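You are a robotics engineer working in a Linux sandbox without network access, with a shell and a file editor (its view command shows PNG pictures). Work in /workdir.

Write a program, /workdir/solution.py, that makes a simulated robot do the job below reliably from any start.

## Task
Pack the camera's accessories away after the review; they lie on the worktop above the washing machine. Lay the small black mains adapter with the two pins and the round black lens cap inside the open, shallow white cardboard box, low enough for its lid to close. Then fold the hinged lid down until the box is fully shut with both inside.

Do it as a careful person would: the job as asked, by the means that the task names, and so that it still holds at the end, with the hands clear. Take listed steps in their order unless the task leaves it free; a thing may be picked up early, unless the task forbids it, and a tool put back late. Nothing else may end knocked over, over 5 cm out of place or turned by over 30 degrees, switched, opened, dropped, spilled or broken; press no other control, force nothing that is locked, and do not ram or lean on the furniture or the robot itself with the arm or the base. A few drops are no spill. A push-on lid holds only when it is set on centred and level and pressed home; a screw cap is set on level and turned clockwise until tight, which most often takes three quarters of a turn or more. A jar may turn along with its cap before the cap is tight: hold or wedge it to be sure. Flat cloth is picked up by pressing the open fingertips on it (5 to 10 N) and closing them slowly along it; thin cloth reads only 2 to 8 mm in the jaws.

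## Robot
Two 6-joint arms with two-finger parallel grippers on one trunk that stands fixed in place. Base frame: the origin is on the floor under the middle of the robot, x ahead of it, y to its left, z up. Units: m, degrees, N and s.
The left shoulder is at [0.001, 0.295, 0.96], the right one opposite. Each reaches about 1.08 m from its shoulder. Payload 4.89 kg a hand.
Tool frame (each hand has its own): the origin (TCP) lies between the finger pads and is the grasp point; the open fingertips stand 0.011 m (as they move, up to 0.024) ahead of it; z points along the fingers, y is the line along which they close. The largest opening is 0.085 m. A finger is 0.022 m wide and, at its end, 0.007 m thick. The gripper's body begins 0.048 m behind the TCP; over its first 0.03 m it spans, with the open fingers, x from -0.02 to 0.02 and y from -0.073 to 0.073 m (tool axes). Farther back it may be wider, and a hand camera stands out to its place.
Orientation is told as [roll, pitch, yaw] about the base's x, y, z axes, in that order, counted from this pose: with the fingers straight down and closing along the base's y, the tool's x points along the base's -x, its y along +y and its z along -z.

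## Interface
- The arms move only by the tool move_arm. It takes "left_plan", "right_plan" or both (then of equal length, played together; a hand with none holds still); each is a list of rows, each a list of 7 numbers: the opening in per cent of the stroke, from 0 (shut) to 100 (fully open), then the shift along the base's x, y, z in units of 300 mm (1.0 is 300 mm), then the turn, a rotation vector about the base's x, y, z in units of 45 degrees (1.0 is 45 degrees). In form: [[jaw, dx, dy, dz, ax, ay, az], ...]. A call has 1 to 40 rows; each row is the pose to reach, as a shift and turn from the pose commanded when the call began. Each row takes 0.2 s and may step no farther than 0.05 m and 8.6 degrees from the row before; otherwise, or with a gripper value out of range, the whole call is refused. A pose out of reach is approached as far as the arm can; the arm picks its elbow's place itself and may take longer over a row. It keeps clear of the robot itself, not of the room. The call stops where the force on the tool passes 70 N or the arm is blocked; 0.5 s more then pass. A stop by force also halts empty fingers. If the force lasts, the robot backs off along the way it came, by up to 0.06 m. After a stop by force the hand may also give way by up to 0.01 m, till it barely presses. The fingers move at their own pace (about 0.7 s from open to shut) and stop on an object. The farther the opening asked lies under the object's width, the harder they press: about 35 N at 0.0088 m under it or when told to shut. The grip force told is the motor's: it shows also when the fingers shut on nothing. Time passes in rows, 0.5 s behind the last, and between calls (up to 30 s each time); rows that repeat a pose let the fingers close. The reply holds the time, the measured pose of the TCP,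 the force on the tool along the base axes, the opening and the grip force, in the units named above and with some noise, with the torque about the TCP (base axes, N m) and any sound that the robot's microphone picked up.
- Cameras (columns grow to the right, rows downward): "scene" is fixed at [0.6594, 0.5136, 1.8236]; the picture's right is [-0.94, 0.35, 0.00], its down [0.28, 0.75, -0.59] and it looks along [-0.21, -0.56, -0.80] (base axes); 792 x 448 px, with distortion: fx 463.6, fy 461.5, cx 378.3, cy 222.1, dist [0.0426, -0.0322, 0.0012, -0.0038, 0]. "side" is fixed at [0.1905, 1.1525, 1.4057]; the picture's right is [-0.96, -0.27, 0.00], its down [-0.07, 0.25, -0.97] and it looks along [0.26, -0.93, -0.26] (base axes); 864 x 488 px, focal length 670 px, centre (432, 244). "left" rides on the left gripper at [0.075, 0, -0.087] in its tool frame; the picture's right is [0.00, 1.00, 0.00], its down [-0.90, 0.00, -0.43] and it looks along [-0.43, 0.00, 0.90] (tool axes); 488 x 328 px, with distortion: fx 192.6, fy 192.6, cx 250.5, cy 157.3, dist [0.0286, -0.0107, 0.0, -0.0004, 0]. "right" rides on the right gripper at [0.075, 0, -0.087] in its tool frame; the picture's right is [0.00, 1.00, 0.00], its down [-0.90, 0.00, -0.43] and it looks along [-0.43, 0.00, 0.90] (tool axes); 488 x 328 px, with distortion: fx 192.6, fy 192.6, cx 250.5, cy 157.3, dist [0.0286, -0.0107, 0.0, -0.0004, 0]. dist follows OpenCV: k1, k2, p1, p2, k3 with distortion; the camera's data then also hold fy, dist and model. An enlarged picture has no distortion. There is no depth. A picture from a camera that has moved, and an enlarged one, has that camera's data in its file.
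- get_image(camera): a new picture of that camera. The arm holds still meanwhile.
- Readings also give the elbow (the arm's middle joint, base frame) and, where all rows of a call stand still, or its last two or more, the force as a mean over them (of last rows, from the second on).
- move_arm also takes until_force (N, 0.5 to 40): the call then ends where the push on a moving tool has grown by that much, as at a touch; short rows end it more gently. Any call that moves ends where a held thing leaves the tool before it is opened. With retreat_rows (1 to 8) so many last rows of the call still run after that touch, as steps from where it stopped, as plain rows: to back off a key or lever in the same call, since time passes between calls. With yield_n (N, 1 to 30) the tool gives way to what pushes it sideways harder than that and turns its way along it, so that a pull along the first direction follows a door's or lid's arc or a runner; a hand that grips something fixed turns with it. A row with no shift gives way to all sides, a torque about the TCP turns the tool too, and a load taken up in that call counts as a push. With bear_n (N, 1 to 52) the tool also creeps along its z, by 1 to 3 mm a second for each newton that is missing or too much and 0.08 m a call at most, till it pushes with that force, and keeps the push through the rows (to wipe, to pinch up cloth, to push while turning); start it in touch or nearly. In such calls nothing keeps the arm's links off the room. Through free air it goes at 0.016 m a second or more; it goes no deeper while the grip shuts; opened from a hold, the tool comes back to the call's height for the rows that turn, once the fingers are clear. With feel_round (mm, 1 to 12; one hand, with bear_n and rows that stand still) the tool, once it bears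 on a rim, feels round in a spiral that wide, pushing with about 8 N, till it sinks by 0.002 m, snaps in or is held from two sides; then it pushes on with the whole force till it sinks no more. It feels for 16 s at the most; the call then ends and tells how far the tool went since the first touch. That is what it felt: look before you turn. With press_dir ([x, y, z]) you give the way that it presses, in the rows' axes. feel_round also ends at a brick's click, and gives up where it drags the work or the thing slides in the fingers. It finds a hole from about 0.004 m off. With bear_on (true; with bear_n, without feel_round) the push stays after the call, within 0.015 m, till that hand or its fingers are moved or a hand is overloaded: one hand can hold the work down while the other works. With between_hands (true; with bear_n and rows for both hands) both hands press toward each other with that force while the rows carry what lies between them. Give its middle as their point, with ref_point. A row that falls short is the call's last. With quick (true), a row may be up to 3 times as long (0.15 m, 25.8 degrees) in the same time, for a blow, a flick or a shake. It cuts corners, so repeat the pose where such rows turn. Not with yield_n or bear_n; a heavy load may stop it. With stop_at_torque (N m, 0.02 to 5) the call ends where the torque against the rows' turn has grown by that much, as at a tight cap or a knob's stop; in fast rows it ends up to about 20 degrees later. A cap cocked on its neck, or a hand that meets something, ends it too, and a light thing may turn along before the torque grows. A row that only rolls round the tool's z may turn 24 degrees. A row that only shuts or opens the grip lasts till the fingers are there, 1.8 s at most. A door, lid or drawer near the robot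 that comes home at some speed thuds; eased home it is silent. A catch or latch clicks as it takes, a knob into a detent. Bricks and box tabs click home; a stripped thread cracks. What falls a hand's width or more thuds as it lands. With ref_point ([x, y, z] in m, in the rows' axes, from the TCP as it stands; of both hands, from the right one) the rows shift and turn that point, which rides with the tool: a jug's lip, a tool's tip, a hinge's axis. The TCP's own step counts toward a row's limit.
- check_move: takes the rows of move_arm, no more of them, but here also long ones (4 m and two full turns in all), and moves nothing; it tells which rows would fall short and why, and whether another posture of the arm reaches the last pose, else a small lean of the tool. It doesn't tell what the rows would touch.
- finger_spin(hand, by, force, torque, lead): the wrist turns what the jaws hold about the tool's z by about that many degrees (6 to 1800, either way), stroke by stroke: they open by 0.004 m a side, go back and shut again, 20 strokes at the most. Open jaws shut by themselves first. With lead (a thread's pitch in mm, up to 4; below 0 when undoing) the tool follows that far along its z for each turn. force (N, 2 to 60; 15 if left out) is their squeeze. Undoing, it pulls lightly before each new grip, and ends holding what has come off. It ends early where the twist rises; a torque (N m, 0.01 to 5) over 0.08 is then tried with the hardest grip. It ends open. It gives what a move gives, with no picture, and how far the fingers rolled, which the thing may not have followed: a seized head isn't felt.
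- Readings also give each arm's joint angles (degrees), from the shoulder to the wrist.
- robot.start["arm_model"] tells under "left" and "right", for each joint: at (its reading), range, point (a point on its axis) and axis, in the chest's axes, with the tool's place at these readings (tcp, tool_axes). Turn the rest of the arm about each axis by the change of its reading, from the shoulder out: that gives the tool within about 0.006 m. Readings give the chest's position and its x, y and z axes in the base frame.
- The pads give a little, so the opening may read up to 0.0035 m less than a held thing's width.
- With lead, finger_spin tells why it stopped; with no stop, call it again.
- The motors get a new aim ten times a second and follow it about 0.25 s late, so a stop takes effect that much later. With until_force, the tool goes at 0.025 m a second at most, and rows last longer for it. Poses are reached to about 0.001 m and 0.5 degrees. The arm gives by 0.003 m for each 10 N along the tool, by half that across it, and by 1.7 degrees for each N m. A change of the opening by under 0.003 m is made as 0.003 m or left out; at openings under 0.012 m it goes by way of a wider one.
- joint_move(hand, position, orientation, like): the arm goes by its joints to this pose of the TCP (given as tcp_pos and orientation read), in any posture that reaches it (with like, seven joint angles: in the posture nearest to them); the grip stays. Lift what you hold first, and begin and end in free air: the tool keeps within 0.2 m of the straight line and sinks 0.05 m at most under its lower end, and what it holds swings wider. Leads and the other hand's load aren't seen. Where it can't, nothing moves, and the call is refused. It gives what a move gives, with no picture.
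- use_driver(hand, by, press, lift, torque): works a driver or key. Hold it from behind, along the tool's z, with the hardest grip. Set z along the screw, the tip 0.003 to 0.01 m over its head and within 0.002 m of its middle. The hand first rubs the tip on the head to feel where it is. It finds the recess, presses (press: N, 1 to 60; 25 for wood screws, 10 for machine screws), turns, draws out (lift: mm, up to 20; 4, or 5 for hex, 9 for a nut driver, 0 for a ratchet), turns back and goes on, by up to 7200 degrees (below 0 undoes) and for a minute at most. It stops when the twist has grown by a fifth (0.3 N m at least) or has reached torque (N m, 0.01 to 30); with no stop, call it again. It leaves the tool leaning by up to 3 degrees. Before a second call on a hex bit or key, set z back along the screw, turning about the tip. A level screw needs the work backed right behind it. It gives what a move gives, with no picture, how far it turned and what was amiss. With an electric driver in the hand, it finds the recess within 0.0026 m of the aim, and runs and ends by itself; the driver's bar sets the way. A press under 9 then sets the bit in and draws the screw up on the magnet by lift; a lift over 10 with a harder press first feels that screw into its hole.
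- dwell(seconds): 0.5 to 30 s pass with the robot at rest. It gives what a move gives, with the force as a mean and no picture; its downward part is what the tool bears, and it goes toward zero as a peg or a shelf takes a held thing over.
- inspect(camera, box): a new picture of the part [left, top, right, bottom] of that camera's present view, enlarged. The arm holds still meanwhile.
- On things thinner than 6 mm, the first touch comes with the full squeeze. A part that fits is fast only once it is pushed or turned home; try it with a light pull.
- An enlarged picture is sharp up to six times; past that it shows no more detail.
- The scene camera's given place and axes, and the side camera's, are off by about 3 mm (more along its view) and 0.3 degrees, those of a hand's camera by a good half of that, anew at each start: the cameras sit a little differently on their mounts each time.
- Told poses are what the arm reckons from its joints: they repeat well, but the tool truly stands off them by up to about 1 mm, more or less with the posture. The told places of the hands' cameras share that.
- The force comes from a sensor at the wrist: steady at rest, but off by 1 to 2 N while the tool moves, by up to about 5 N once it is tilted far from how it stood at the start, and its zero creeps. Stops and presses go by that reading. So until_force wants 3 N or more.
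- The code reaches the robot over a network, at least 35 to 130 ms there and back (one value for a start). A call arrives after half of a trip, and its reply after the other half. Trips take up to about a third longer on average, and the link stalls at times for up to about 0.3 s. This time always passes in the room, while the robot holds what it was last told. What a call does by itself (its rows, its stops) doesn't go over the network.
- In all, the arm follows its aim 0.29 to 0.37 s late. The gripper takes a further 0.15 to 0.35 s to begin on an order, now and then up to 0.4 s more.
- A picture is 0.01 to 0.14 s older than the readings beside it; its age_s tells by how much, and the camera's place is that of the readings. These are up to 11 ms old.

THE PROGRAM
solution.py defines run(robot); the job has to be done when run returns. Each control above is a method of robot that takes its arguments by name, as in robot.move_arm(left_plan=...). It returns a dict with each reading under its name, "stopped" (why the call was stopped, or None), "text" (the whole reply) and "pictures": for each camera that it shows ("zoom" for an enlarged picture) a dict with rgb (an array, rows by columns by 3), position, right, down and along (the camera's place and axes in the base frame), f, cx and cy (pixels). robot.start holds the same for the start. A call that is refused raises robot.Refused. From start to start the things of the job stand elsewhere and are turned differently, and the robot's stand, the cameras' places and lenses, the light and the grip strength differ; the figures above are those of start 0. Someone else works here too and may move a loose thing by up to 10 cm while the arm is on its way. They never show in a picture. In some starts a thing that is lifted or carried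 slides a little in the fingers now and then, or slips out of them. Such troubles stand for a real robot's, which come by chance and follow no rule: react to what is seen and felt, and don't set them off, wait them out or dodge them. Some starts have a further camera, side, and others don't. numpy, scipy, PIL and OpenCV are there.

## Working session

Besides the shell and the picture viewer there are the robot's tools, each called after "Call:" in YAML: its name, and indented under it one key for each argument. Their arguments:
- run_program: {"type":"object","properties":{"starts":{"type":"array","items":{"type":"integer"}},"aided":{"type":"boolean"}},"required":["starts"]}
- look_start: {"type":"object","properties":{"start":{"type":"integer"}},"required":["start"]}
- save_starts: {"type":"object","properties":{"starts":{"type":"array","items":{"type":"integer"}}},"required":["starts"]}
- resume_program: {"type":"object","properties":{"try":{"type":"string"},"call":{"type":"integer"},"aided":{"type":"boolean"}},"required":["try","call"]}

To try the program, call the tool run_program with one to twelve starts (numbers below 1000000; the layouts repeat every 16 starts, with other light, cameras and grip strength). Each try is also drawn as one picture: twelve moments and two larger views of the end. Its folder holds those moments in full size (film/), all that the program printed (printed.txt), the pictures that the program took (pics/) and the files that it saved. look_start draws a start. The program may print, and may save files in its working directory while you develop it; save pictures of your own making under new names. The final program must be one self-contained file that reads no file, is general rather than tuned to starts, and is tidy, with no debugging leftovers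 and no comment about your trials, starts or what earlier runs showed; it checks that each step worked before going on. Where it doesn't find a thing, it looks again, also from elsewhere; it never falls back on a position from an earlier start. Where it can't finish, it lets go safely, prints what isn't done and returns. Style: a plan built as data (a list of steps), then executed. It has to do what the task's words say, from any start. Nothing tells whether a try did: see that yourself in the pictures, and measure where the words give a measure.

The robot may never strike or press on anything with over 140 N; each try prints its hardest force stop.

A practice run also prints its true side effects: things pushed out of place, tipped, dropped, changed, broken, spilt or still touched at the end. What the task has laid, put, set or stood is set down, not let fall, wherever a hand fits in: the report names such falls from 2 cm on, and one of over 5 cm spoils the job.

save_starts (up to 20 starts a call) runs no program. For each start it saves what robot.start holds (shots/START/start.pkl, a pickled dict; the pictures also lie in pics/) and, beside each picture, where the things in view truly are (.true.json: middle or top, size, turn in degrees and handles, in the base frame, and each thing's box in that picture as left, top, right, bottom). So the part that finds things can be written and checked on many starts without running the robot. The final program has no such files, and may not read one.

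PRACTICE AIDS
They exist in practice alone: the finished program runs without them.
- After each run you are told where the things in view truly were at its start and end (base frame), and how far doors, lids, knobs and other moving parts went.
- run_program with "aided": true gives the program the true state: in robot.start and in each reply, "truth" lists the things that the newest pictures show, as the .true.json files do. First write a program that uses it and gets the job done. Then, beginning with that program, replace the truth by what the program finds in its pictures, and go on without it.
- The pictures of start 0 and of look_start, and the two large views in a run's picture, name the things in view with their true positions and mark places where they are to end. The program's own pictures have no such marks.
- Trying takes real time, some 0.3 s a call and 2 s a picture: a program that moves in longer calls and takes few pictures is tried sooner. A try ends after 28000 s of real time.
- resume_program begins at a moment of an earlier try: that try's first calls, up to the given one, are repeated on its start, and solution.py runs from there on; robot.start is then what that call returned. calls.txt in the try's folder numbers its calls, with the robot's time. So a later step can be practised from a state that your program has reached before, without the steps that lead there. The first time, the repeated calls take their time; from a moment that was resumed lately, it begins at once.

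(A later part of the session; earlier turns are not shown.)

Call:
run_program:
  starts: [200,201,202,203,204,205,206,207]
  aided: true

```text
start 200: the program ran to its end; ended at 351 s after 187 calls; force stops 0; side effects: none; picture: runs/027_start200/film.png
truly, at the start (base frame, m): mains adapter middle [0.536, 0.249, 0.912], turned -56.0 degrees; camera box inside top [0.6, -0.11, 0.903], turned -90.0 degrees; lens cap middle [0.72, 0.26, 0.905], turned -90.0 degrees; camera box lid middle [0.7, -0.111, 1.026], turned to 98.0 degrees (shut 0.0, open 150.0); latte mug middle [0.571, 0.093, 0.964], turned 166.0 degrees; tea mug middle [0.641, 0.148, 0.954], turned 167.0 degrees; tumbler middle [0.62, 0.325, 0.946], turned -90.0 degrees; left heat dial middle [0.812, 0.054, 1.192], turned to 0.0 degrees (shut 0.0, open 300.0); camera box middle [0.6, -0.11, 0.918], turned -90.0 degrees; guide leaflet middle [0.6, -0.055, 0.904], its own corners [[0.548, -0.023, 0.904], [0.552, -0.093, 0.904], [0.652, -0.087, 0.904], [0.648, -0.018, 0.904]], 100% lying open; fryer timer dial middle [0.806, -0.054, 1.192], turned to 0.0 degrees (shut 0.0, open 300.0); right heat dial middle [0.8, -0.162, 1.192], turned to 0.0 degrees (shut 0.0, open 300.0)
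truly, at the end (base frame, m): mains adapter middle [0.594, -0.048, 0.916], turned 82.0 degrees; camera box inside top [0.6, -0.11, 0.903], turned -90.0 degrees; lens cap middle [0.594, -0.131, 0.908], turned -54.0 degrees; camera box lid middle [0.6, -0.11, 0.939], turned to -0.0 degrees (shut 0.0, open 150.0); tumbler middle [0.62, 0.325, 0.946], turned -90.0 degrees; right heat dial middle [0.8, -0.162, 1.192], turned to 0.0 degrees (shut 0.0, open 300.0); tea mug middle [0.641, 0.148, 0.954], turned 167.0 degrees; latte mug middle [0.571, 0.093, 0.964], turned 166.0 degrees
truly, parts that move: camera box lid turns from 0 (shut) to 150 (open) degrees: 98 at the start, -0 to 98 on the way, -0 at the end; left heat dial turns from 0 (shut) to 300 (open) degrees: 0 at the start, 0 to 0 on the way, 0 at the end; fryer timer dial turns from 0 (shut) to 300 (open) degrees: 0 at the start, 0 to 0 on the way, 0 at the end; right heat dial turns from 0 (shut) to 300 (open) degrees: 0 at the start, 0 to 0 on the way, 0 at the end; left fryer drawer slides from 0 (shut) to 200 (open) mm: 0 at the start, 0 to 0 on the way, 0 at the end; right fryer drawer slides from 0 (shut) to 200 (open) mm: 0 at the start, 0 to 0 on the way, 0 at the end; small cabinet door turns from 0 (shut) to 100 (open) degrees: 0 at the start, 0 to 0 on the way, 0 at the end; tap spout turns from 0 (shut) to 60 (open) degrees: 0 at the start, 0 to 0 on the way, 0 at the end
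Done.

start 201: the program ran to its end; ended at 348 s after 187 calls; force stops 0; side effects: none; picture: runs/027_start201/film.png
truly, at the start (base frame, m): mains adapter middle [0.56, 0.18, 0.912], turned -90.0 degrees; camera box inside top [0.6, -0.16, 0.903], turned -90.0 degrees; lens cap middle [0.72, 0.21, 0.905], turned -90.0 degrees; camera box lid middle [0.7, -0.161, 1.026], turned to 98.0 degrees (shut 0.0, open 150.0); right heat dial middle [0.8, -0.212, 1.192], turned to 0.0 degrees (shut 0.0, open 300.0); latte mug middle [0.571, 0.043, 0.964], turned 166.0 degrees; fryer timer dial middle [0.806, -0.104, 1.192], turned to 0.0 degrees (shut 0.0, open 300.0); camera box middle [0.6, -0.16, 0.918], turned -90.0 degrees; guide leaflet middle [0.6, -0.105, 0.904], its own corners [[0.548, -0.073, 0.904], [0.552, -0.143, 0.904], [0.652, -0.137, 0.904], [0.648, -0.068, 0.904]], 100% lying open; left heat dial middle [0.812, 0.004, 1.192], turned to 0.0 degrees (shut 0.0, open 300.0); tea mug middle [0.641, 0.098, 0.954], turned 167.0 degrees; tumbler middle [0.62, 0.275, 0.946], turned -90.0 degrees
truly, at the end (base frame, m): mains adapter middle [0.578, -0.113, 0.916], turned -136.0 degrees; camera box inside top [0.6, -0.16, 0.903], turned -90.0 degrees; lens cap middle [0.595, -0.185, 0.908], turned -73.0 degrees; camera box lid middle [0.6, -0.16, 0.939], turned to -0.0 degrees (shut 0.0, open 150.0); tumbler middle [0.62, 0.275, 0.946], turned -90.0 degrees; right heat dial middle [0.8, -0.212, 1.192], turned to 0.0 degrees (shut 0.0, open 300.0); camera box middle [0.6, -0.16, 0.918], turned -90.0 degrees
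truly, parts that move: camera box lid turns from 0 (shut) to 150 (open) degrees: 98 at the start, -0 to 98 on the way, -0 at the end; right heat dial turns from 0 (shut) to 300 (open) degrees: 0 at the start, 0 to 0 on the way, 0 at the end; fryer timer dial turns from 0 (shut) to 300 (open) degrees: 0 at the start, 0 to 0 on the way, 0 at the end; left heat dial turns from 0 (shut) to 300 (open) degrees: 0 at the start, 0 to 0 on the way, 0 at the end; left fryer drawer slides from 0 (shut) to 200 (open) mm: 0 at the start, 0 to 0 on the way, 0 at the end; right fryer drawer slides from 0 (shut) to 200 (open) mm: 0 at the start, 0 to 0 on the way, 0 at the end; small cabinet door turns from 0 (shut) to 100 (open) degrees: 0 at the start, 0 to 0 on the way, 0 at the end; tap spout turns from 0 (shut) to 60 (open) degrees: 0 at the start, 0 to 0 on the way, 0 at the end
Done.

start 202: the program ran to its end; ended at 367 s after 188 calls; force stops 0; side effects: none; picture: runs/027_start202/film.png
truly, at the start (base frame, m): mains adapter middle [0.565, 0.27, 0.912], turned -91.0 degrees; camera box inside top [0.65, -0.21, 0.903], turned -90.0 degrees; lens cap middle [0.77, 0.16, 0.905], turned -90.0 degrees; camera box lid middle [0.75, -0.21, 1.026], turned to 98.0 degrees (shut 0.0, open 150.0); latte mug middle [0.621, -0.007, 0.964], turned 166.0 degrees; tea mug middle [0.691, 0.048, 0.954], turned 167.0 degrees; tumbler middle [0.67, 0.225, 0.946], turned -90.0 degrees; left heat dial middle [0.862, -0.046, 1.192], turned to 0.0 degrees (shut 0.0, open 300.0)
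truly, at the end (base frame, m): mains adapter middle [0.643, -0.162, 0.916], turned -90.0 degrees; camera box inside top [0.65, -0.21, 0.903], turned -90.0 degrees; lens cap middle [0.652, -0.24, 0.908], turned -74.0 degrees; camera box lid middle [0.65, -0.21, 0.939], turned to -0.0 degrees (shut 0.0, open 150.0); right heat dial middle [0.851, -0.262, 1.192], turned to 0.0 degrees (shut 0.0, open 300.0); tumbler middle [0.67, 0.225, 0.946], turned -90.0 degrees; camera box middle [0.65, -0.21, 0.918], turned -90.0 degrees
truly, parts that move: camera box lid turns from 0 (shut) to 150 (open) degrees: 98 at the start, -0 to 98 on the way, -0 at the end; left heat dial turns from 0 (shut) to 300 (open) degrees: 0 at the start, 0 to 0 on the way, 0 at the end; fryer timer dial turns from 0 (shut) to 300 (open) degrees: 0 at the start, 0 to 0 on the way, 0 at the end; right heat dial turns from 0 (shut) to 300 (open) degrees: 0 at the start, 0 to 0 on the way, 0 at the end; left fryer drawer slides from 0 (shut) to 200 (open) mm: 0 at the start, 0 to 0 on the way, 0 at the end; right fryer drawer slides from 0 (shut) to 200 (open) mm: 0 at the start, 0 to 0 on the way, 0 at the end; washer power button slides from 0 (shut) to 2 (open) mm: -0 at the start, -0 to -0 on the way, -0 at the end; tap spout turns from 0 (shut) to 60 (open) degrees: 0 at the start, 0 to 0 on the way, 0 at the end
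Done.

start 203: the program ran to its end; ended at 384 s after 212 calls; force stops 0; side effects: none; picture: runs/027_start203/film.png
truly, at the start (base frame, m): mains adapter middle [0.581, 0.309, 0.912], turned 21.0 degrees; camera box inside top [0.65, -0.16, 0.903], turned -90.0 degrees; lens cap middle [0.77, 0.21, 0.905], turned -90.0 degrees; camera box lid middle [0.75, -0.16, 1.026], turned to 98.0 degrees (shut 0.0, open 150.0)
truly, at the end (base frame, m): mains adapter middle [0.689, -0.106, 0.916], turned 39.0 degrees; camera box inside top [0.65, -0.16, 0.903], turned -90.0 degrees; lens cap middle [0.642, -0.169, 0.909], turned -85.0 degrees; camera box lid middle [0.65, -0.16, 0.939], turned to -0.0 degrees (shut 0.0, open 150.0); tumbler middle [0.67, 0.275, 0.946], turned -90.0 degrees; right heat dial middle [0.851, -0.212, 1.192], turned to 0.0 degrees (shut 0.0, open 300.0)
truly, parts that move: camera box lid turns from 0 (shut) to 150 (open) degrees: 98 at the start, -0 to 98 on the way, -0 at the end; fryer timer dial turns from 0 (shut) to 300 (open) degrees: 0 at the start, 0 to 0 on the way, 0 at the end; left heat dial turns from 0 (shut) to 300 (open) degrees: 0 at the start, 0 to 0 on the way, 0 at the end; right heat dial turns from 0 (shut) to 300 (open) degrees: 0 at the start, 0 to 0 on the way, 0 at the end; left fryer drawer slides from 0 (shut) to 200 (open) mm: 0 at the start, 0 to 0 on the way, 0 at the end; right fryer drawer slides from 0 (shut) to 200 (open) mm: 0 at the start, 0 to 0 on the way, 0 at the end; program dial turns from 0 (shut) to 324 (open) degrees: 0 at the start, 0 to 0 on the way, 0 at the end; tap spout turns from 0 (shut) to 60 (open) degrees: 0 at the start, 0 to 0 on the way,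 0 at the end
Trying to set the adapter in a clear place near the cap: the fingers did not close on the mains adapter.
Done.

start 204: the program ran to its end; ended at 359 s after 187 calls; force stops 0; side effects: none; picture: runs/027_start204/film.png
truly, at the start (base frame, m): mains adapter middle [0.581, 0.197, 0.912], turned -109.0 degrees; camera box inside top [0.65, -0.16, 0.903], turned -90.0 degrees; lens cap middle [0.77, 0.21, 0.905], turned -90.0 degrees; camera box lid middle [0.75, -0.16, 1.026], turned to 98.0 degrees (shut 0.0, open 150.0); camera box middle [0.65, -0.16, 0.918], turned -90.0 degrees; guide leaflet middle [0.65, -0.105, 0.904], its own corners [[0.598, -0.073, 0.904], [0.602, -0.143, 0.904], [0.702, -0.137, 0.904], [0.698, -0.067, 0.904]], 100% lying open; latte mug middle [0.621, 0.043, 0.964], turned 166.0 degrees; right heat dial middle [0.851, -0.212, 1.192], turned to 0.0 degrees (shut 0.0, open 300.0); fryer timer dial middle [0.856, -0.104, 1.192], turned to 0.0 degrees (shut 0.0, open 300.0)
truly, at the end (base frame, m): mains adapter middle [0.63, -0.13, 0.916], turned -122.0 degrees; camera box inside top [0.65, -0.16, 0.903], turned -90.0 degrees; lens cap middle [0.648, -0.2, 0.908], turned -69.0 degrees; camera box lid middle [0.65, -0.16, 0.939], turned to -0.0 degrees (shut 0.0, open 150.0); tumbler middle [0.67, 0.275, 0.946], turned -90.0 degrees; right heat dial middle [0.851, -0.212, 1.192], turned to 0.0 degrees (shut 0.0, open 300.0)
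truly, parts that move: camera box lid turns from 0 (shut) to 150 (open) degrees: 98 at the start, -0 to 98 on the way, -0 at the end; right heat dial turns from 0 (shut) to 300 (open) degrees: 0 at the start, 0 to 0 on the way, 0 at the end; fryer timer dial turns from 0 (shut) to 300 (open) degrees: 0 at the start, 0 to 0 on the way, 0 at the end; left heat dial turns from 0 (shut) to 300 (open) degrees: 0 at the start, 0 to 0 on the way, 0 at the end; left fryer drawer slides from 0 (shut) to 200 (open) mm: 0 at the start, 0 to 0 on the way, 0 at the end; right fryer drawer slides from 0 (shut) to 200 (open) mm: 0 at the start, 0 to 0 on the way, 0 at the end; program dial turns from 0 (shut) to 324 (open) degrees: 0 at the start, 0 to 0 on the way, 0 at the end; tap spout turns from 0 (shut) to 60 (open) degrees: 0 at the start, 0 to 0 on the way, 0 at the end
Done.

start 205: the program ran to its end; ended at 303 s after 164 calls; force stops 0; side effects: none; picture: runs/027_start205/film.png
truly, at the start (base frame, m): mains adapter middle [0.779, 0.313, 0.912], turned 158.0 degrees; camera box inside top [0.65, -0.16, 0.903], turned -90.0 degrees; lens cap middle [0.77, 0.21, 0.905], turned -90.0 degrees; camera box lid middle [0.75, -0.16, 1.026], turned to 98.0 degrees (shut 0.0, open 150.0); latte mug middle [0.621, 0.043, 0.964], turned 166.0 degrees
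truly, at the end (base frame, m): mains adapter middle [0.614, -0.109, 0.916], turned -126.0 degrees; camera box inside top [0.65, -0.16, 0.903], turned -90.0 degrees; lens cap middle [0.644, -0.17, 0.908], turned -119.0 degrees; camera box lid middle [0.65, -0.16, 0.939], turned to -0.0 degrees (shut 0.0, open 150.0); tumbler middle [0.67, 0.275, 0.946], turned -90.0 degrees; right heat dial middle [0.851, -0.212, 1.192], turned to 0.0 degrees (shut 0.0, open 300.0)
truly, parts that move: camera box lid turns from 0 (shut) to 150 (open) degrees: 98 at the start, -0 to 98 on the way, -0 at the end; fryer timer dial turns from 0 (shut) to 300 (open) degrees: 0 at the start, 0 to 0 on the way, 0 at the end; left heat dial turns from 0 (shut) to 300 (open) degrees: 0 at the start, 0 to 0 on the way, 0 at the end; right heat dial turns from 0 (shut) to 300 (open) degrees: 0 at the start, 0 to 0 on the way, 0 at the end; left fryer drawer slides from 0 (shut) to 200 (open) mm: 0 at the start, 0 to 0 on the way, 0 at the end; right fryer drawer slides from 0 (shut) to 200 (open) mm: 0 at the start, 0 to 0 on the way, -0 at the end; program dial turns from 0 (shut) to 324 (open) degrees: 0 at the start, 0 to 0 on the way, 0 at the end; tap spout turns from 0 (shut) to 60 (open) degrees: 0 at the start, 0 to 0 on the way, 0 at the end
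Done.

start 206: the program ran to its end; ended at 344 s after 187 calls; force stops 0; side effects: none; picture: runs/027_start206/film.png
truly, at the start (base frame, m): mains adapter middle [0.577, 0.152, 0.912], turned 129.0 degrees; camera box inside top [0.65, -0.16, 0.903], turned -90.0 degrees; lens cap middle [0.77, 0.21, 0.905], turned -90.0 degrees; camera box lid middle [0.75, -0.161, 1.026], turned to 98.0 degrees (shut 0.0, open 150.0); latte mug middle [0.621, 0.043, 0.964], turned 166.0 degrees; tumbler middle [0.67, 0.275, 0.946], turned -90.0 degrees; tea mug middle [0.691, 0.098, 0.954], turned 167.0 degrees; camera box middle [0.65, -0.16, 0.918], turned -90.0 degrees; right heat dial middle [0.85, -0.212, 1.192], turned to 0.0 degrees (shut 0.0, open 300.0)
truly, at the end (base frame, m): mains adapter middle [0.638, -0.119, 0.916], turned -128.0 degrees; camera box inside top [0.65, -0.16, 0.903], turned -90.0 degrees; lens cap middle [0.651, -0.199, 0.908], turned -87.0 degrees; camera box lid middle [0.65, -0.16, 0.939], turned to -0.0 degrees (shut 0.0, open 150.0); tumbler middle [0.67, 0.275, 0.946], turned -90.0 degrees; right heat dial middle [0.85, -0.212, 1.192], turned to 0.0 degrees (shut 0.0, open 300.0)
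truly, parts that move: camera box lid turns from 0 (shut) to 150 (open) degrees: 98 at the start, -0 to 98 on the way, -0 at the end; right heat dial turns from 0 (shut) to 300 (open) degrees: 0 at the start, 0 to 0 on the way, 0 at the end; fryer timer dial turns from 0 (shut) to 300 (open) degrees: 0 at the start, 0 to 0 on the way, 0 at the end; left heat dial turns from 0 (shut) to 300 (open) degrees: 0 at the start, 0 to 0 on the way, 0 at the end; left fryer drawer slides from 0 (shut) to 200 (open) mm: 0 at the start, 0 to 0 on the way, 0 at the end; right fryer drawer slides from 0 (shut) to 200 (open) mm: 0 at the start, 0 to 0 on the way, 0 at the end; program dial turns from 0 (shut) to 324 (open) degrees: 0 at the start, 0 to 0 on the way, 0 at the end; tap spout turns from 0 (shut) to 60 (open) degrees: 0 at the start, 0 to 0 on the way, 0 at the end
Done.

start 207: the program ran to its end; ended at 347 s after 187 calls; force stops 0; side effects: none; picture: runs/027_start207/film.png
truly, at the start (base frame, m): mains adapter middle [0.649, 0.192, 0.912], turned 6.0 degrees; camera box inside top [0.7, -0.16, 0.903], turned -90.0 degrees; lens cap middle [0.82, 0.21, 0.905], turned -90.0 degrees; camera box lid middle [0.8, -0.16, 1.026], turned to 98.0 degrees (shut 0.0, open 150.0)
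truly, at the end (base frame, m): mains adapter middle [0.699, -0.102, 0.916], turned 66.0 degrees; camera box inside top [0.7, -0.16, 0.903], turned -90.0 degrees; lens cap middle [0.687, -0.177, 0.908], turned -135.0 degrees; camera box lid middle [0.7, -0.16, 0.939], turned to -0.0 degrees (shut 0.0, open 150.0); tumbler middle [0.72, 0.275, 0.946], turned -90.0 degrees
truly, parts that move: camera box lid turns from 0 (shut) to 150 (open) degrees: 98 at the start, -0 to 98 on the way, -0 at the end; fryer timer dial turns from 0 (shut) to 300 (open) degrees: 0 at the start, 0 to 0 on the way, 0 at the end; left heat dial turns from 0 (shut) to 300 (open) degrees: 0 at the start, 0 to 0 on the way, 0 at the end; right heat dial turns from 0 (shut) to 300 (open) degrees: 0 at the start, 0 to 0 on the way, 0 at the end; left fryer drawer slides from 0 (shut) to 200 (open) mm: 0 at the start, 0 to 0 on the way, 0 at the end; right fryer drawer slides from 0 (shut) to 200 (open) mm: 0 at the start, 0 to 0 on the way, 0 at the end; program dial turns from 0 (shut) to 324 (open) degrees: 0 at the start, 0 to 0 on the way, 0 at the end; washer power button slides from 0 (shut) to 2 (open) mm: -0 at the start, -0 to -0 on the way, -0 at the end
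Done.
```

```bash
cd /workdir; cat mk.sh; wc -l src/*.py; cat src/a_head.py src/b_see.py
```

```text
#!/bin/bash
cd /workdir
if [ "$1" = final ]; then cat src/[a-y]_*.py | grep -v 'DEBUG' > solution.py; else cat src/[a-y]_*.py dev/suffix.py > solution.py; fi
python -m py_compile solution.py && wc -l solution.py
  227 src/a_head.py
  157 src/b_see.py
  295 src/c_plan.py
   79 src/d_hand.py
  401 src/e_job.py
 1159 total
"""Pack a mains adapter and a lens cap into an open box and fold its lid shut.

Both hand cameras survey the worktop, and the edges in their pictures are triangulated into a
map of what stands on it. The left hand carries the things along routes planned in that map.
The cap is so thin that the fingertips barely hold it, so it is first rested on the adapter,
where the fingers can reach down past its rim. The right hand then eases the lid down.

Lengths are in metres, angles in degrees, places in the robot's base frame. A pose is the TCP's
x, y, z, roll, pitch and yaw.
"""
from collections import Counter, namedtuple
from dataclasses import dataclass, replace
from functools import cache, partial
from itertools import cycle, product
from typing import Callable

import cv2
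import numpy as np
from scipy import ndimage, sparse
from scipy.sparse.csgraph import dijkstra
from scipy.spatial import cKDTree
from scipy.spatial.transform import Rotation

WORKTOP = 0.90
WORK_AREA = ((0.38, 1.08), (-0.44, 0.56))

BOX_HALF = np.array([0.088, 0.102])  # from the middle to the hinge side, and along the hinge
BOX_WALL = 0.003
BOX_FLOOR = 0.003
BOX_RIM = 0.037
HINGE_HEIGHT = 0.039
LID_LENGTH = 0.176
SHUT_HEIGHT = 0.041

STROKE = 0.085
FINGER_HALF_WIDTH = 0.011
WRIST_BEHIND_TCP = 0.242
FINGERS_DOWN = np.diag([-1.0, 1.0, -1.0])
UP = np.array([0.0, 0.0, 1.0])


class Trouble(Exception):
    """A step could not be completed."""


class Doubt(Trouble):
    """The map of the worktop may be wrong, so a new survey is due."""


# ---------------------------------------------------------------- shapes

def turn(axis, degrees):
    return Rotation.from_euler(axis, degrees, degrees=True).as_matrix()


def tool_axes(pose):
    return turn("xyz", pose[3:]) @ FINGERS_DOWN


def raised(pose, height):
    return pose + np.r_[UP * height, 0, 0, 0]


def block(x, y, z, spacing=0.004):
    """Points on the surface of a cuboid with these three ranges."""
    ticks = [np.linspace(lo, hi, int(np.ceil(abs(hi - lo) / spacing)) + 1) for lo, hi in (x, y, z)]
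    grid = np.stack(np.meshgrid(*ticks, indexing="ij"), -1)
    skin = np.ones(grid.shape[:3], bool)
    skin[1:-1, 1:-1, 1:-1] = False
    return grid[skin]


def contour(half_x, half_y, corner, height, middle=(0.0, 0.0)):
    """Points round a level rounded rectangle, and their outward normals."""
    angle = np.radians(np.arange(0.5, 360, 1.0))
    ring = np.sign([np.cos(angle), np.sin(angle)]).T * [half_x - corner, half_y - corner]
    ring = ring + corner * np.c_[np.cos(angle), np.sin(angle)]
    ring = np.vstack([ring, ring[:1]])
    run = np.r_[0, np.cumsum(np.linalg.norm(np.diff(ring, axis=0), axis=1))]
    even = np.linspace(0, run[-1], int(run[-1] / 0.001), endpoint=False)
    points = np.stack([np.interp(even, run, ring[:, axis]) for axis in (0, 1)], -1)
    normals = (np.roll(points, -1, 0) - np.roll(points, 1, 0)) @ [[0, -1], [1, 0]]
    normals /= np.linalg.norm(normals, axis=1, keepdims=True)
    return np.c_[points + middle, np.full(len(points), height)], normals


def circle(radius, height):
    return contour(radius, radius, radius, height)


@dataclass(frozen=True)
class Place:
    """Where something stands, its underside `level` above the worktop, and how surely it was seen."""
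    x: float
    y: float
    yaw: float
    level: float = 0.0
    certainty: float = 0.0

    @property
    def foot(self):
        return np.array([self.x, self.y, WORKTOP + self.level])

    def to_base(self, points):
        return np.asarray(points) @ turn("z", self.yaw).T + self.foot

    def to_own(self, points):
        return (np.asarray(points) - self.foot) @ turn("z", self.yaw)

    def distance(self, points):
        return np.linalg.norm((points - self.foot)[..., :2], axis=-1)


class Pattern:
    """How a thing looks from above: contours, each weighted by how it brightens outward.

    The weights are scaled so that a match of `convincing` gives a certainty of one.
    """

    def __init__(self, convincing, *strokes, level=0.0, is_round=False):
        slopes = np.vstack([weight * normals for (_, normals), weight in strokes])
        self.slopes = slopes / np.linalg.norm(slopes, axis=1).sum() / convincing
        self.points, self.level = np.vstack([points for (points, _), _ in strokes]), level
        self.radius = np.linalg.norm(self.points[:, :2], axis=1).max()
        self.yaws = np.arange(0, 1 if is_round else 360, 8)


def cap_pattern(level=0.0, tilt=0):
    """The cap's rim and bevel. With a tilt, one side of it leans on something."""
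    strokes = []
    for radius, height, weight in ((0.0308, 0.003, 1.0), (0.028, 0.003, -1.0), (0.024, 0.003, 0.3),
                                   (0.0265, 0.012, 0.7), (0.0235, 0.012, -0.7)):
        points, normals = circle(radius, height)
        points = points @ turn("y", tilt) + UP * 0.0295 * np.sin(np.radians(tilt))
        points[:, 2] = 0.003 * np.rint(points[:, 2] / 0.003)
        strokes.append(((points, normals), weight))
    return Pattern(0.14, *strokes, level=level, is_round=not tilt)


@dataclass(frozen=True, eq=False)
class Thing:
    """A thing to pack, in its own frame: the origin is under the part that the fingers hold."""
    name: str
    width: float
    height: float
    is_round: bool
    surface: np.ndarray
    loose: tuple
    boxed: tuple
    slot: tuple  # its preferred place in the box


ADAPTER = Thing(
    name="mains adapter", width=0.036, height=0.024, is_round=False, slot=(-0.02, 0.05),
    surface=np.vstack([block((-0.022, 0.022), (-0.018, 0.018), (0.0, 0.024)),
                       block((0.022, 0.04), (-0.012, 0.012), (0.01, 0.014))]),
    loose=(Pattern(0.18, (contour(0.0195, 0.0165, 0.004, 0.022), -0.7),
                   (contour(0.0225, 0.0195, 0.005, 0.012), 0.7),
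                   (contour(0.011, 0.003, 0.002, 0.024), -1.0),
                   (contour(0.009, 0.0018, 0.0018, 0.012, (0.03, 0.0095)), -1.5),
                   (contour(0.009, 0.0018, 0.0018, 0.012, (0.03, -0.0095)), -1.5),
                   (contour(0.029, 0.026, 0.01, 0.0), 0.3)),),
    boxed=(Pattern(0.34, (contour(0.0215, 0.018, 0.003, 0.022), 1.0),
                   (contour(0.0215, 0.018, 0.003, 0.002), 1.0),
                   (contour(0.011, 0.003, 0.002, 0.024), -2.5), level=BOX_FLOOR),))

CAP = Thing(
    name="lens cap", width=0.059, height=0.009, is_round=True, slot=(-0.02, -0.04),
    surface=np.vstack([circle(radius, height)[0][::3] for radius in (0.01, 0.02, 0.0295) for height in (0.0, 0.009)]),
    loose=(cap_pattern(), cap_pattern(level=ADAPTER.height), cap_pattern(tilt=21)),
    boxed=(Pattern(0.4, (circle(0.0295, 0.005), 1.0), level=BOX_FLOOR, is_round=True),))


def rim_pattern():
    """The white walls, lighter than the dark worktop outside and than the shade that they cast inside."""
    def facing(axis, signs, inset):
        points, normals = contour(*(BOX_HALF - inset), 0.001, BOX_RIM)
        chosen = np.isin(np.rint(normals[:, axis]), signs)
        return points[chosen], normals[chosen]

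    return Pattern(0.35, (facing(0, [-1], BOX_WALL), 1.0), (facing(1, [-1, 1], 0.0), -1.0),
                   (facing(0, [-1], 0.016), -0.7), (facing(0, [1], 0.014), 0.7))


def lid_edge(angle):
    """The middle of the lid's free edge in the box's frame, whose x points to the hinge."""
    angle = np.radians(angle)
    return np.array([BOX_HALF[0] - LID_LENGTH * np.cos(angle), 0.0, HINGE_HEIGHT + LID_LENGTH * np.sin(angle)])


def box_surface(lid_angle):
    """Points on the walls and the lid in the box's frame."""
    walls = [contour(*(BOX_HALF - inset), 0.001, BOX_RIM)[0] for inset in (0.0, BOX_WALL)]
    spine = np.linspace([BOX_HALF[0], 0.0, HINGE_HEIGHT], lid_edge(lid_angle), 60)
    lid = spine[:, None] + block((-0.002, 0.002), (-BOX_HALF[1], BOX_HALF[1]), (0.0, 0.0))
    return np.vstack(walls + [lid.reshape(-1, 3)])


def within_box(box, points, margin=0.0):
    return (np.abs(box.to_own(points)[..., :2]) < BOX_HALF + margin).all(-1)


def tip_length(opening):
    """How far the fingertips stand ahead of the TCP; the linkage lengthens as it shuts."""
    return np.sqrt(0.0571 ** 2 - (opening / 2 - 0.0054) ** 2) - 0.0325


@cache
def gripper_surface(opening):
    """Points on the fingers, their links, the body, the camera and the wrist in the tool frame."""
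    half, tip = opening / 2, tip_length(opening)
    link = block((-0.014, 0.014), (-0.012, 0.0), (-0.093, tip - 0.042), 0.006)
    link[:, 1] += np.interp(link[:, 2], [-0.085, tip - 0.042], [0.07, half + 0.033])
    finger = np.vstack([block((-FINGER_HALF_WIDTH, FINGER_HALF_WIDTH), (half, half + 0.007), (tip - 0.04, tip)),
                        block((-0.008, 0.008), (half + 0.007, half + 0.014), (tip - 0.04, tip - 0.006), 0.007),
                        block((-0.02, 0.02), (half, half + 0.014), (tip - 0.055, tip - 0.04), 0.007),
                        link])
    wrist = [circle(0.04, z)[0][::10] for z in np.arange(-0.095, -0.3, -0.012)]
    return np.vstack([finger, finger * [1, -1, 1], *wrist,
                      block((-0.02, 0.02), (-0.043, 0.043), (-0.095, -0.048), 0.01),
                      block((0.04, 0.098), (-0.016, 0.016), (-0.118, -0.081), 0.008),
                      block((-0.056, -0.02), (-0.016, 0.016), (-0.122, -0.078), 0.008)])


def gripper_at(pose, opening):
    return pose[:3] + gripper_surface(opening) @ tool_axes(pose).T


# ---------------------------------------------------------------- seeing

BLUR = 0.0027  # as an angle of view
PLAIN = 1.4  # a certainty that no partial likeness reaches


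class Grid:
    """A level raster over a range of x (rows) and a range of y (columns)."""

    def __init__(self, x, y, cell):
        self.corner, self.cell = np.array([x[0], y[0]]), cell
        self.shape = (int(round((x[1] - x[0]) / cell)) + 1, int(round((y[1] - y[0]) / cell)) + 1)

    @classmethod
    def around(cls, place, radius, cell):
        return cls((place.x - radius, place.x + radius), (place.y - radius, place.y + radius), cell)

    def cells(self, points):
        """The rows and columns of those points that lie on the grid, and which points they are."""
        index = np.rint((points[:, :2] - self.corner) / self.cell).astype(int)
        inside = (index >= 0).all(1) & (index < self.shape).all(1)
        return tuple(index[inside].T), inside

    def points(self):
        flat = self.corner + self.cell * np.moveaxis(np.indices(self.shape), 0, -1)
        return np.dstack([flat, np.full(self.shape, WORKTOP)])


class View:
    """An enlarged (hence undistorted) picture, reduced to the level direction in which it brightens.

    That direction is the same from every standpoint for a level edge, so views add up where such
    an edge truly is and cancel elsewhere.
    """

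    def __init__(self, picture, gripper):
        self.position = np.array(picture["position"])
        lens = np.array([[picture["f"], 0, picture["cx"]], [0, picture["f"], picture["cy"]], [0, 0, 1]])
        self.to_pixels = lens @ np.array([picture["right"], picture["down"], picture["along"]])
        blur = max(0.8, BLUR * picture["f"])
        grey = cv2.GaussianBlur(picture["rgb"].astype(np.float32).mean(2), (0, 0), blur)

        clear = np.ones(grey.shape, np.uint8)
        for u, v, depth in (gripper - self.position) @ self.to_pixels.T:
            if depth > 0.03:
                cv2.circle(clear, (int(u / depth), int(v / depth)), int(picture["f"] * 0.006 / depth), 0, -1)

        tone = np.log(grey + 0.5 * np.median(grey) + 1)
        du, dv = cv2.Sobel(tone, cv2.CV_32F, 1, 0), cv2.Sobel(tone, cv2.CV_32F, 0, 1)
        contrast = np.hypot(du, dv)
        grain = max(np.percentile(contrast[clear > 0], 35), 0.005)
        nearby = 2 * cv2.GaussianBlur(contrast ** 2, (0, 0), 2.5 * blur) + (2 * grain) ** 2
        strength = np.minimum(contrast / np.sqrt(nearby), 1) * clear
        v, u = np.indices(grey.shape)
        normal = np.dstack([du, dv, -du * u - dv * v]) @ self.to_pixels
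        heading = np.arctan2(normal[..., 1], normal[..., 0])
        self.field = np.dstack([strength * np.cos(heading), strength * np.sin(heading), clear]).astype(np.float32)

        scaled = [np.clip(20 * d / grain, -2e4, 2e4).astype(np.int16) for d in (du, dv)]
        edge = (cv2.Canny(*scaled, 35, 60, L2gradient=True) > 0) & (clear > 0)
        rays = np.c_[u[edge], v[edge], np.ones(edge.sum())] @ np.linalg.inv(self.to_pixels).T
        falling = rays[:, 2] < -0.2
        self.rays = rays[falling] / -rays[falling, 2:]
        self.headings = np.c_[np.cos(heading[edge]), np.sin(heading[edge])][falling]

    def field_on(self, grid, z):
        x, y = grid.corner - self.position[:2]
        warp = self.to_pixels @ [[0, grid.cell, x], [grid.cell, 0, y], [0, 0, z - self.position[2]]]
        return cv2.warpPerspective(self.field, warp, grid.shape[::-1], flags=cv2.INTER_LINEAR | cv2.WARP_INVERSE_MAP)

    def field_at(self, points):
        u, v, depth = ((points - self.position) @ self.to_pixels.T).astype(np.float32).T[:, None]
        return cv2.remap(self.field, u / depth, v / depth, cv2.INTER_LINEAR)[0] * (depth.T > 0)


def level_slopes(views, grid, z):
    """The mean direction of brightening at height z; cells that few views show count for less."""
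    total = sum(view.field_on(grid, z) for view in views)
    return total[..., :2] / (total[..., 2:] + min(0.17 * len(views), 3))


def match(views, pattern, grid, yaws, allowed):
    """The place among the allowed cells where a pattern fits the views best."""
    heights = pattern.points[:, 2]
    layers = {z: level_slopes(views, grid, WORKTOP + pattern.level + z) for z in np.unique(heights)}
    radius = int(pattern.radius / grid.cell) + 2
    best = Place(*grid.corner, 0.0, pattern.level, -1.0)
    for yaw in yaws:
        spin = turn("z", yaw)[:2, :2]
        index = np.rint(pattern.points[:, :2] @ spin.T / grid.cell).astype(int) + radius
        score = 0
        for z, layer in layers.items():
            kernel = np.zeros((2 * radius + 1, 2 * radius + 1, 2), np.float32)
            np.add.at(kernel, tuple(index[heights == z].T), pattern.slopes[heights == z] @ spin.T)
            for axis in (0, 1):
                score += cv2.filter2D(layer[..., axis], -1, kernel[..., axis], borderType=cv2.BORDER_CONSTANT)
        score = np.where(allowed, score, -1.0)
        cell = np.unravel_index(score.argmax(), score.shape)
        if score[cell] > best.certainty:
            best = Place(*(grid.corner + grid.cell * np.array(cell)), yaw, pattern.level, float(score[cell]))
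    return best


def search(views, pattern, grid, yaws, allowed):
    """A coarse match over the grid, then a fine one about the best place."""
    rough = match(views, pattern, grid, yaws, allowed)
    if rough.certainty < 0:
        return rough
    fine = Grid.around(rough, pattern.radius + 0.006, 0.0007)
    spread = np.ptp(yaws[:2]) * np.linspace(-1, 1, 11)
    return match(views, pattern, fine, np.unique(rough.yaw + spread), rough.distance(fine.points()) < 0.005)


def surest(sightings):
    """The first plain sighting, else the most certain one."""
    seen = []
    for place in sightings:
        seen.append(place)
        if place.certainty >= PLAIN:
            break
    return max(seen, key=lambda place: place.certainty)


def measure_lid(views, box):
    """The lid's angle: the one at which the views agree best on an edge along its free end."""
    def evidence(angle):
        edge = box.to_base(lid_edge(angle) + np.outer(np.linspace(-0.9, 0.9, 60), [0, BOX_HALF[1], 0]))
        total = sum(view.field_at(edge) for view in views)
        return abs(np.mean(total[:, :2] @ turn("z", box.yaw)[:2, 0] / (total[:, 2] + 0.17 * len(views))))

    return max(np.arange(60.0, 150.0, 0.25), key=evidence)


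def edge_cloud(views):
    """Triangulate the pictures' edges: each goes to the height at which the other views agree most."""
    grid = Grid(*WORK_AREA, 0.002)
    origins = np.vstack([np.broadcast_to(view.position, view.rays.shape) for view in views])
    rays, headings = np.vstack([view.rays for view in views]), np.vstack([view.headings for view in views])
    owners = np.concatenate([np.full(len(view.rays), number) for number, view in enumerate(views)])
    agreement, cloud = np.zeros(len(rays)), np.zeros_like(rays)
    for z in WORKTOP + np.arange(-0.1, 0.32, 0.003):
        slopes = level_slopes(views, grid, z)
        sharpness = np.sqrt(cv2.GaussianBlur((slopes ** 2).sum(2), (0, 0), 1.0))
        points = origins + rays * (origins[:, 2:] - z)
        cells, inside = grid.cells(points)
        score = np.zeros(len(rays))
        score[inside] = ((slopes[cells] * headings[inside]).sum(1) + sharpness[cells]) / 2
        better = score > agreement
        agreement[better], cloud[better] = score[better], points[better]
    sure = (agreement > 0.22) & (cloud[:, 2] > WORKTOP + 0.012)
    cloud, owners = cloud[sure], owners[sure]
    witnesses = sum(np.isfinite(cKDTree(cloud[owners == number]).query(cloud, distance_upper_bound=0.003)[0])
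                    for number in np.unique(owners))
    cloud = cloud[witnesses >= len(views) / 4]
    return cloud[cKDTree(cloud).query(cloud, k=8)[0][:, -1] < 0.015]
```

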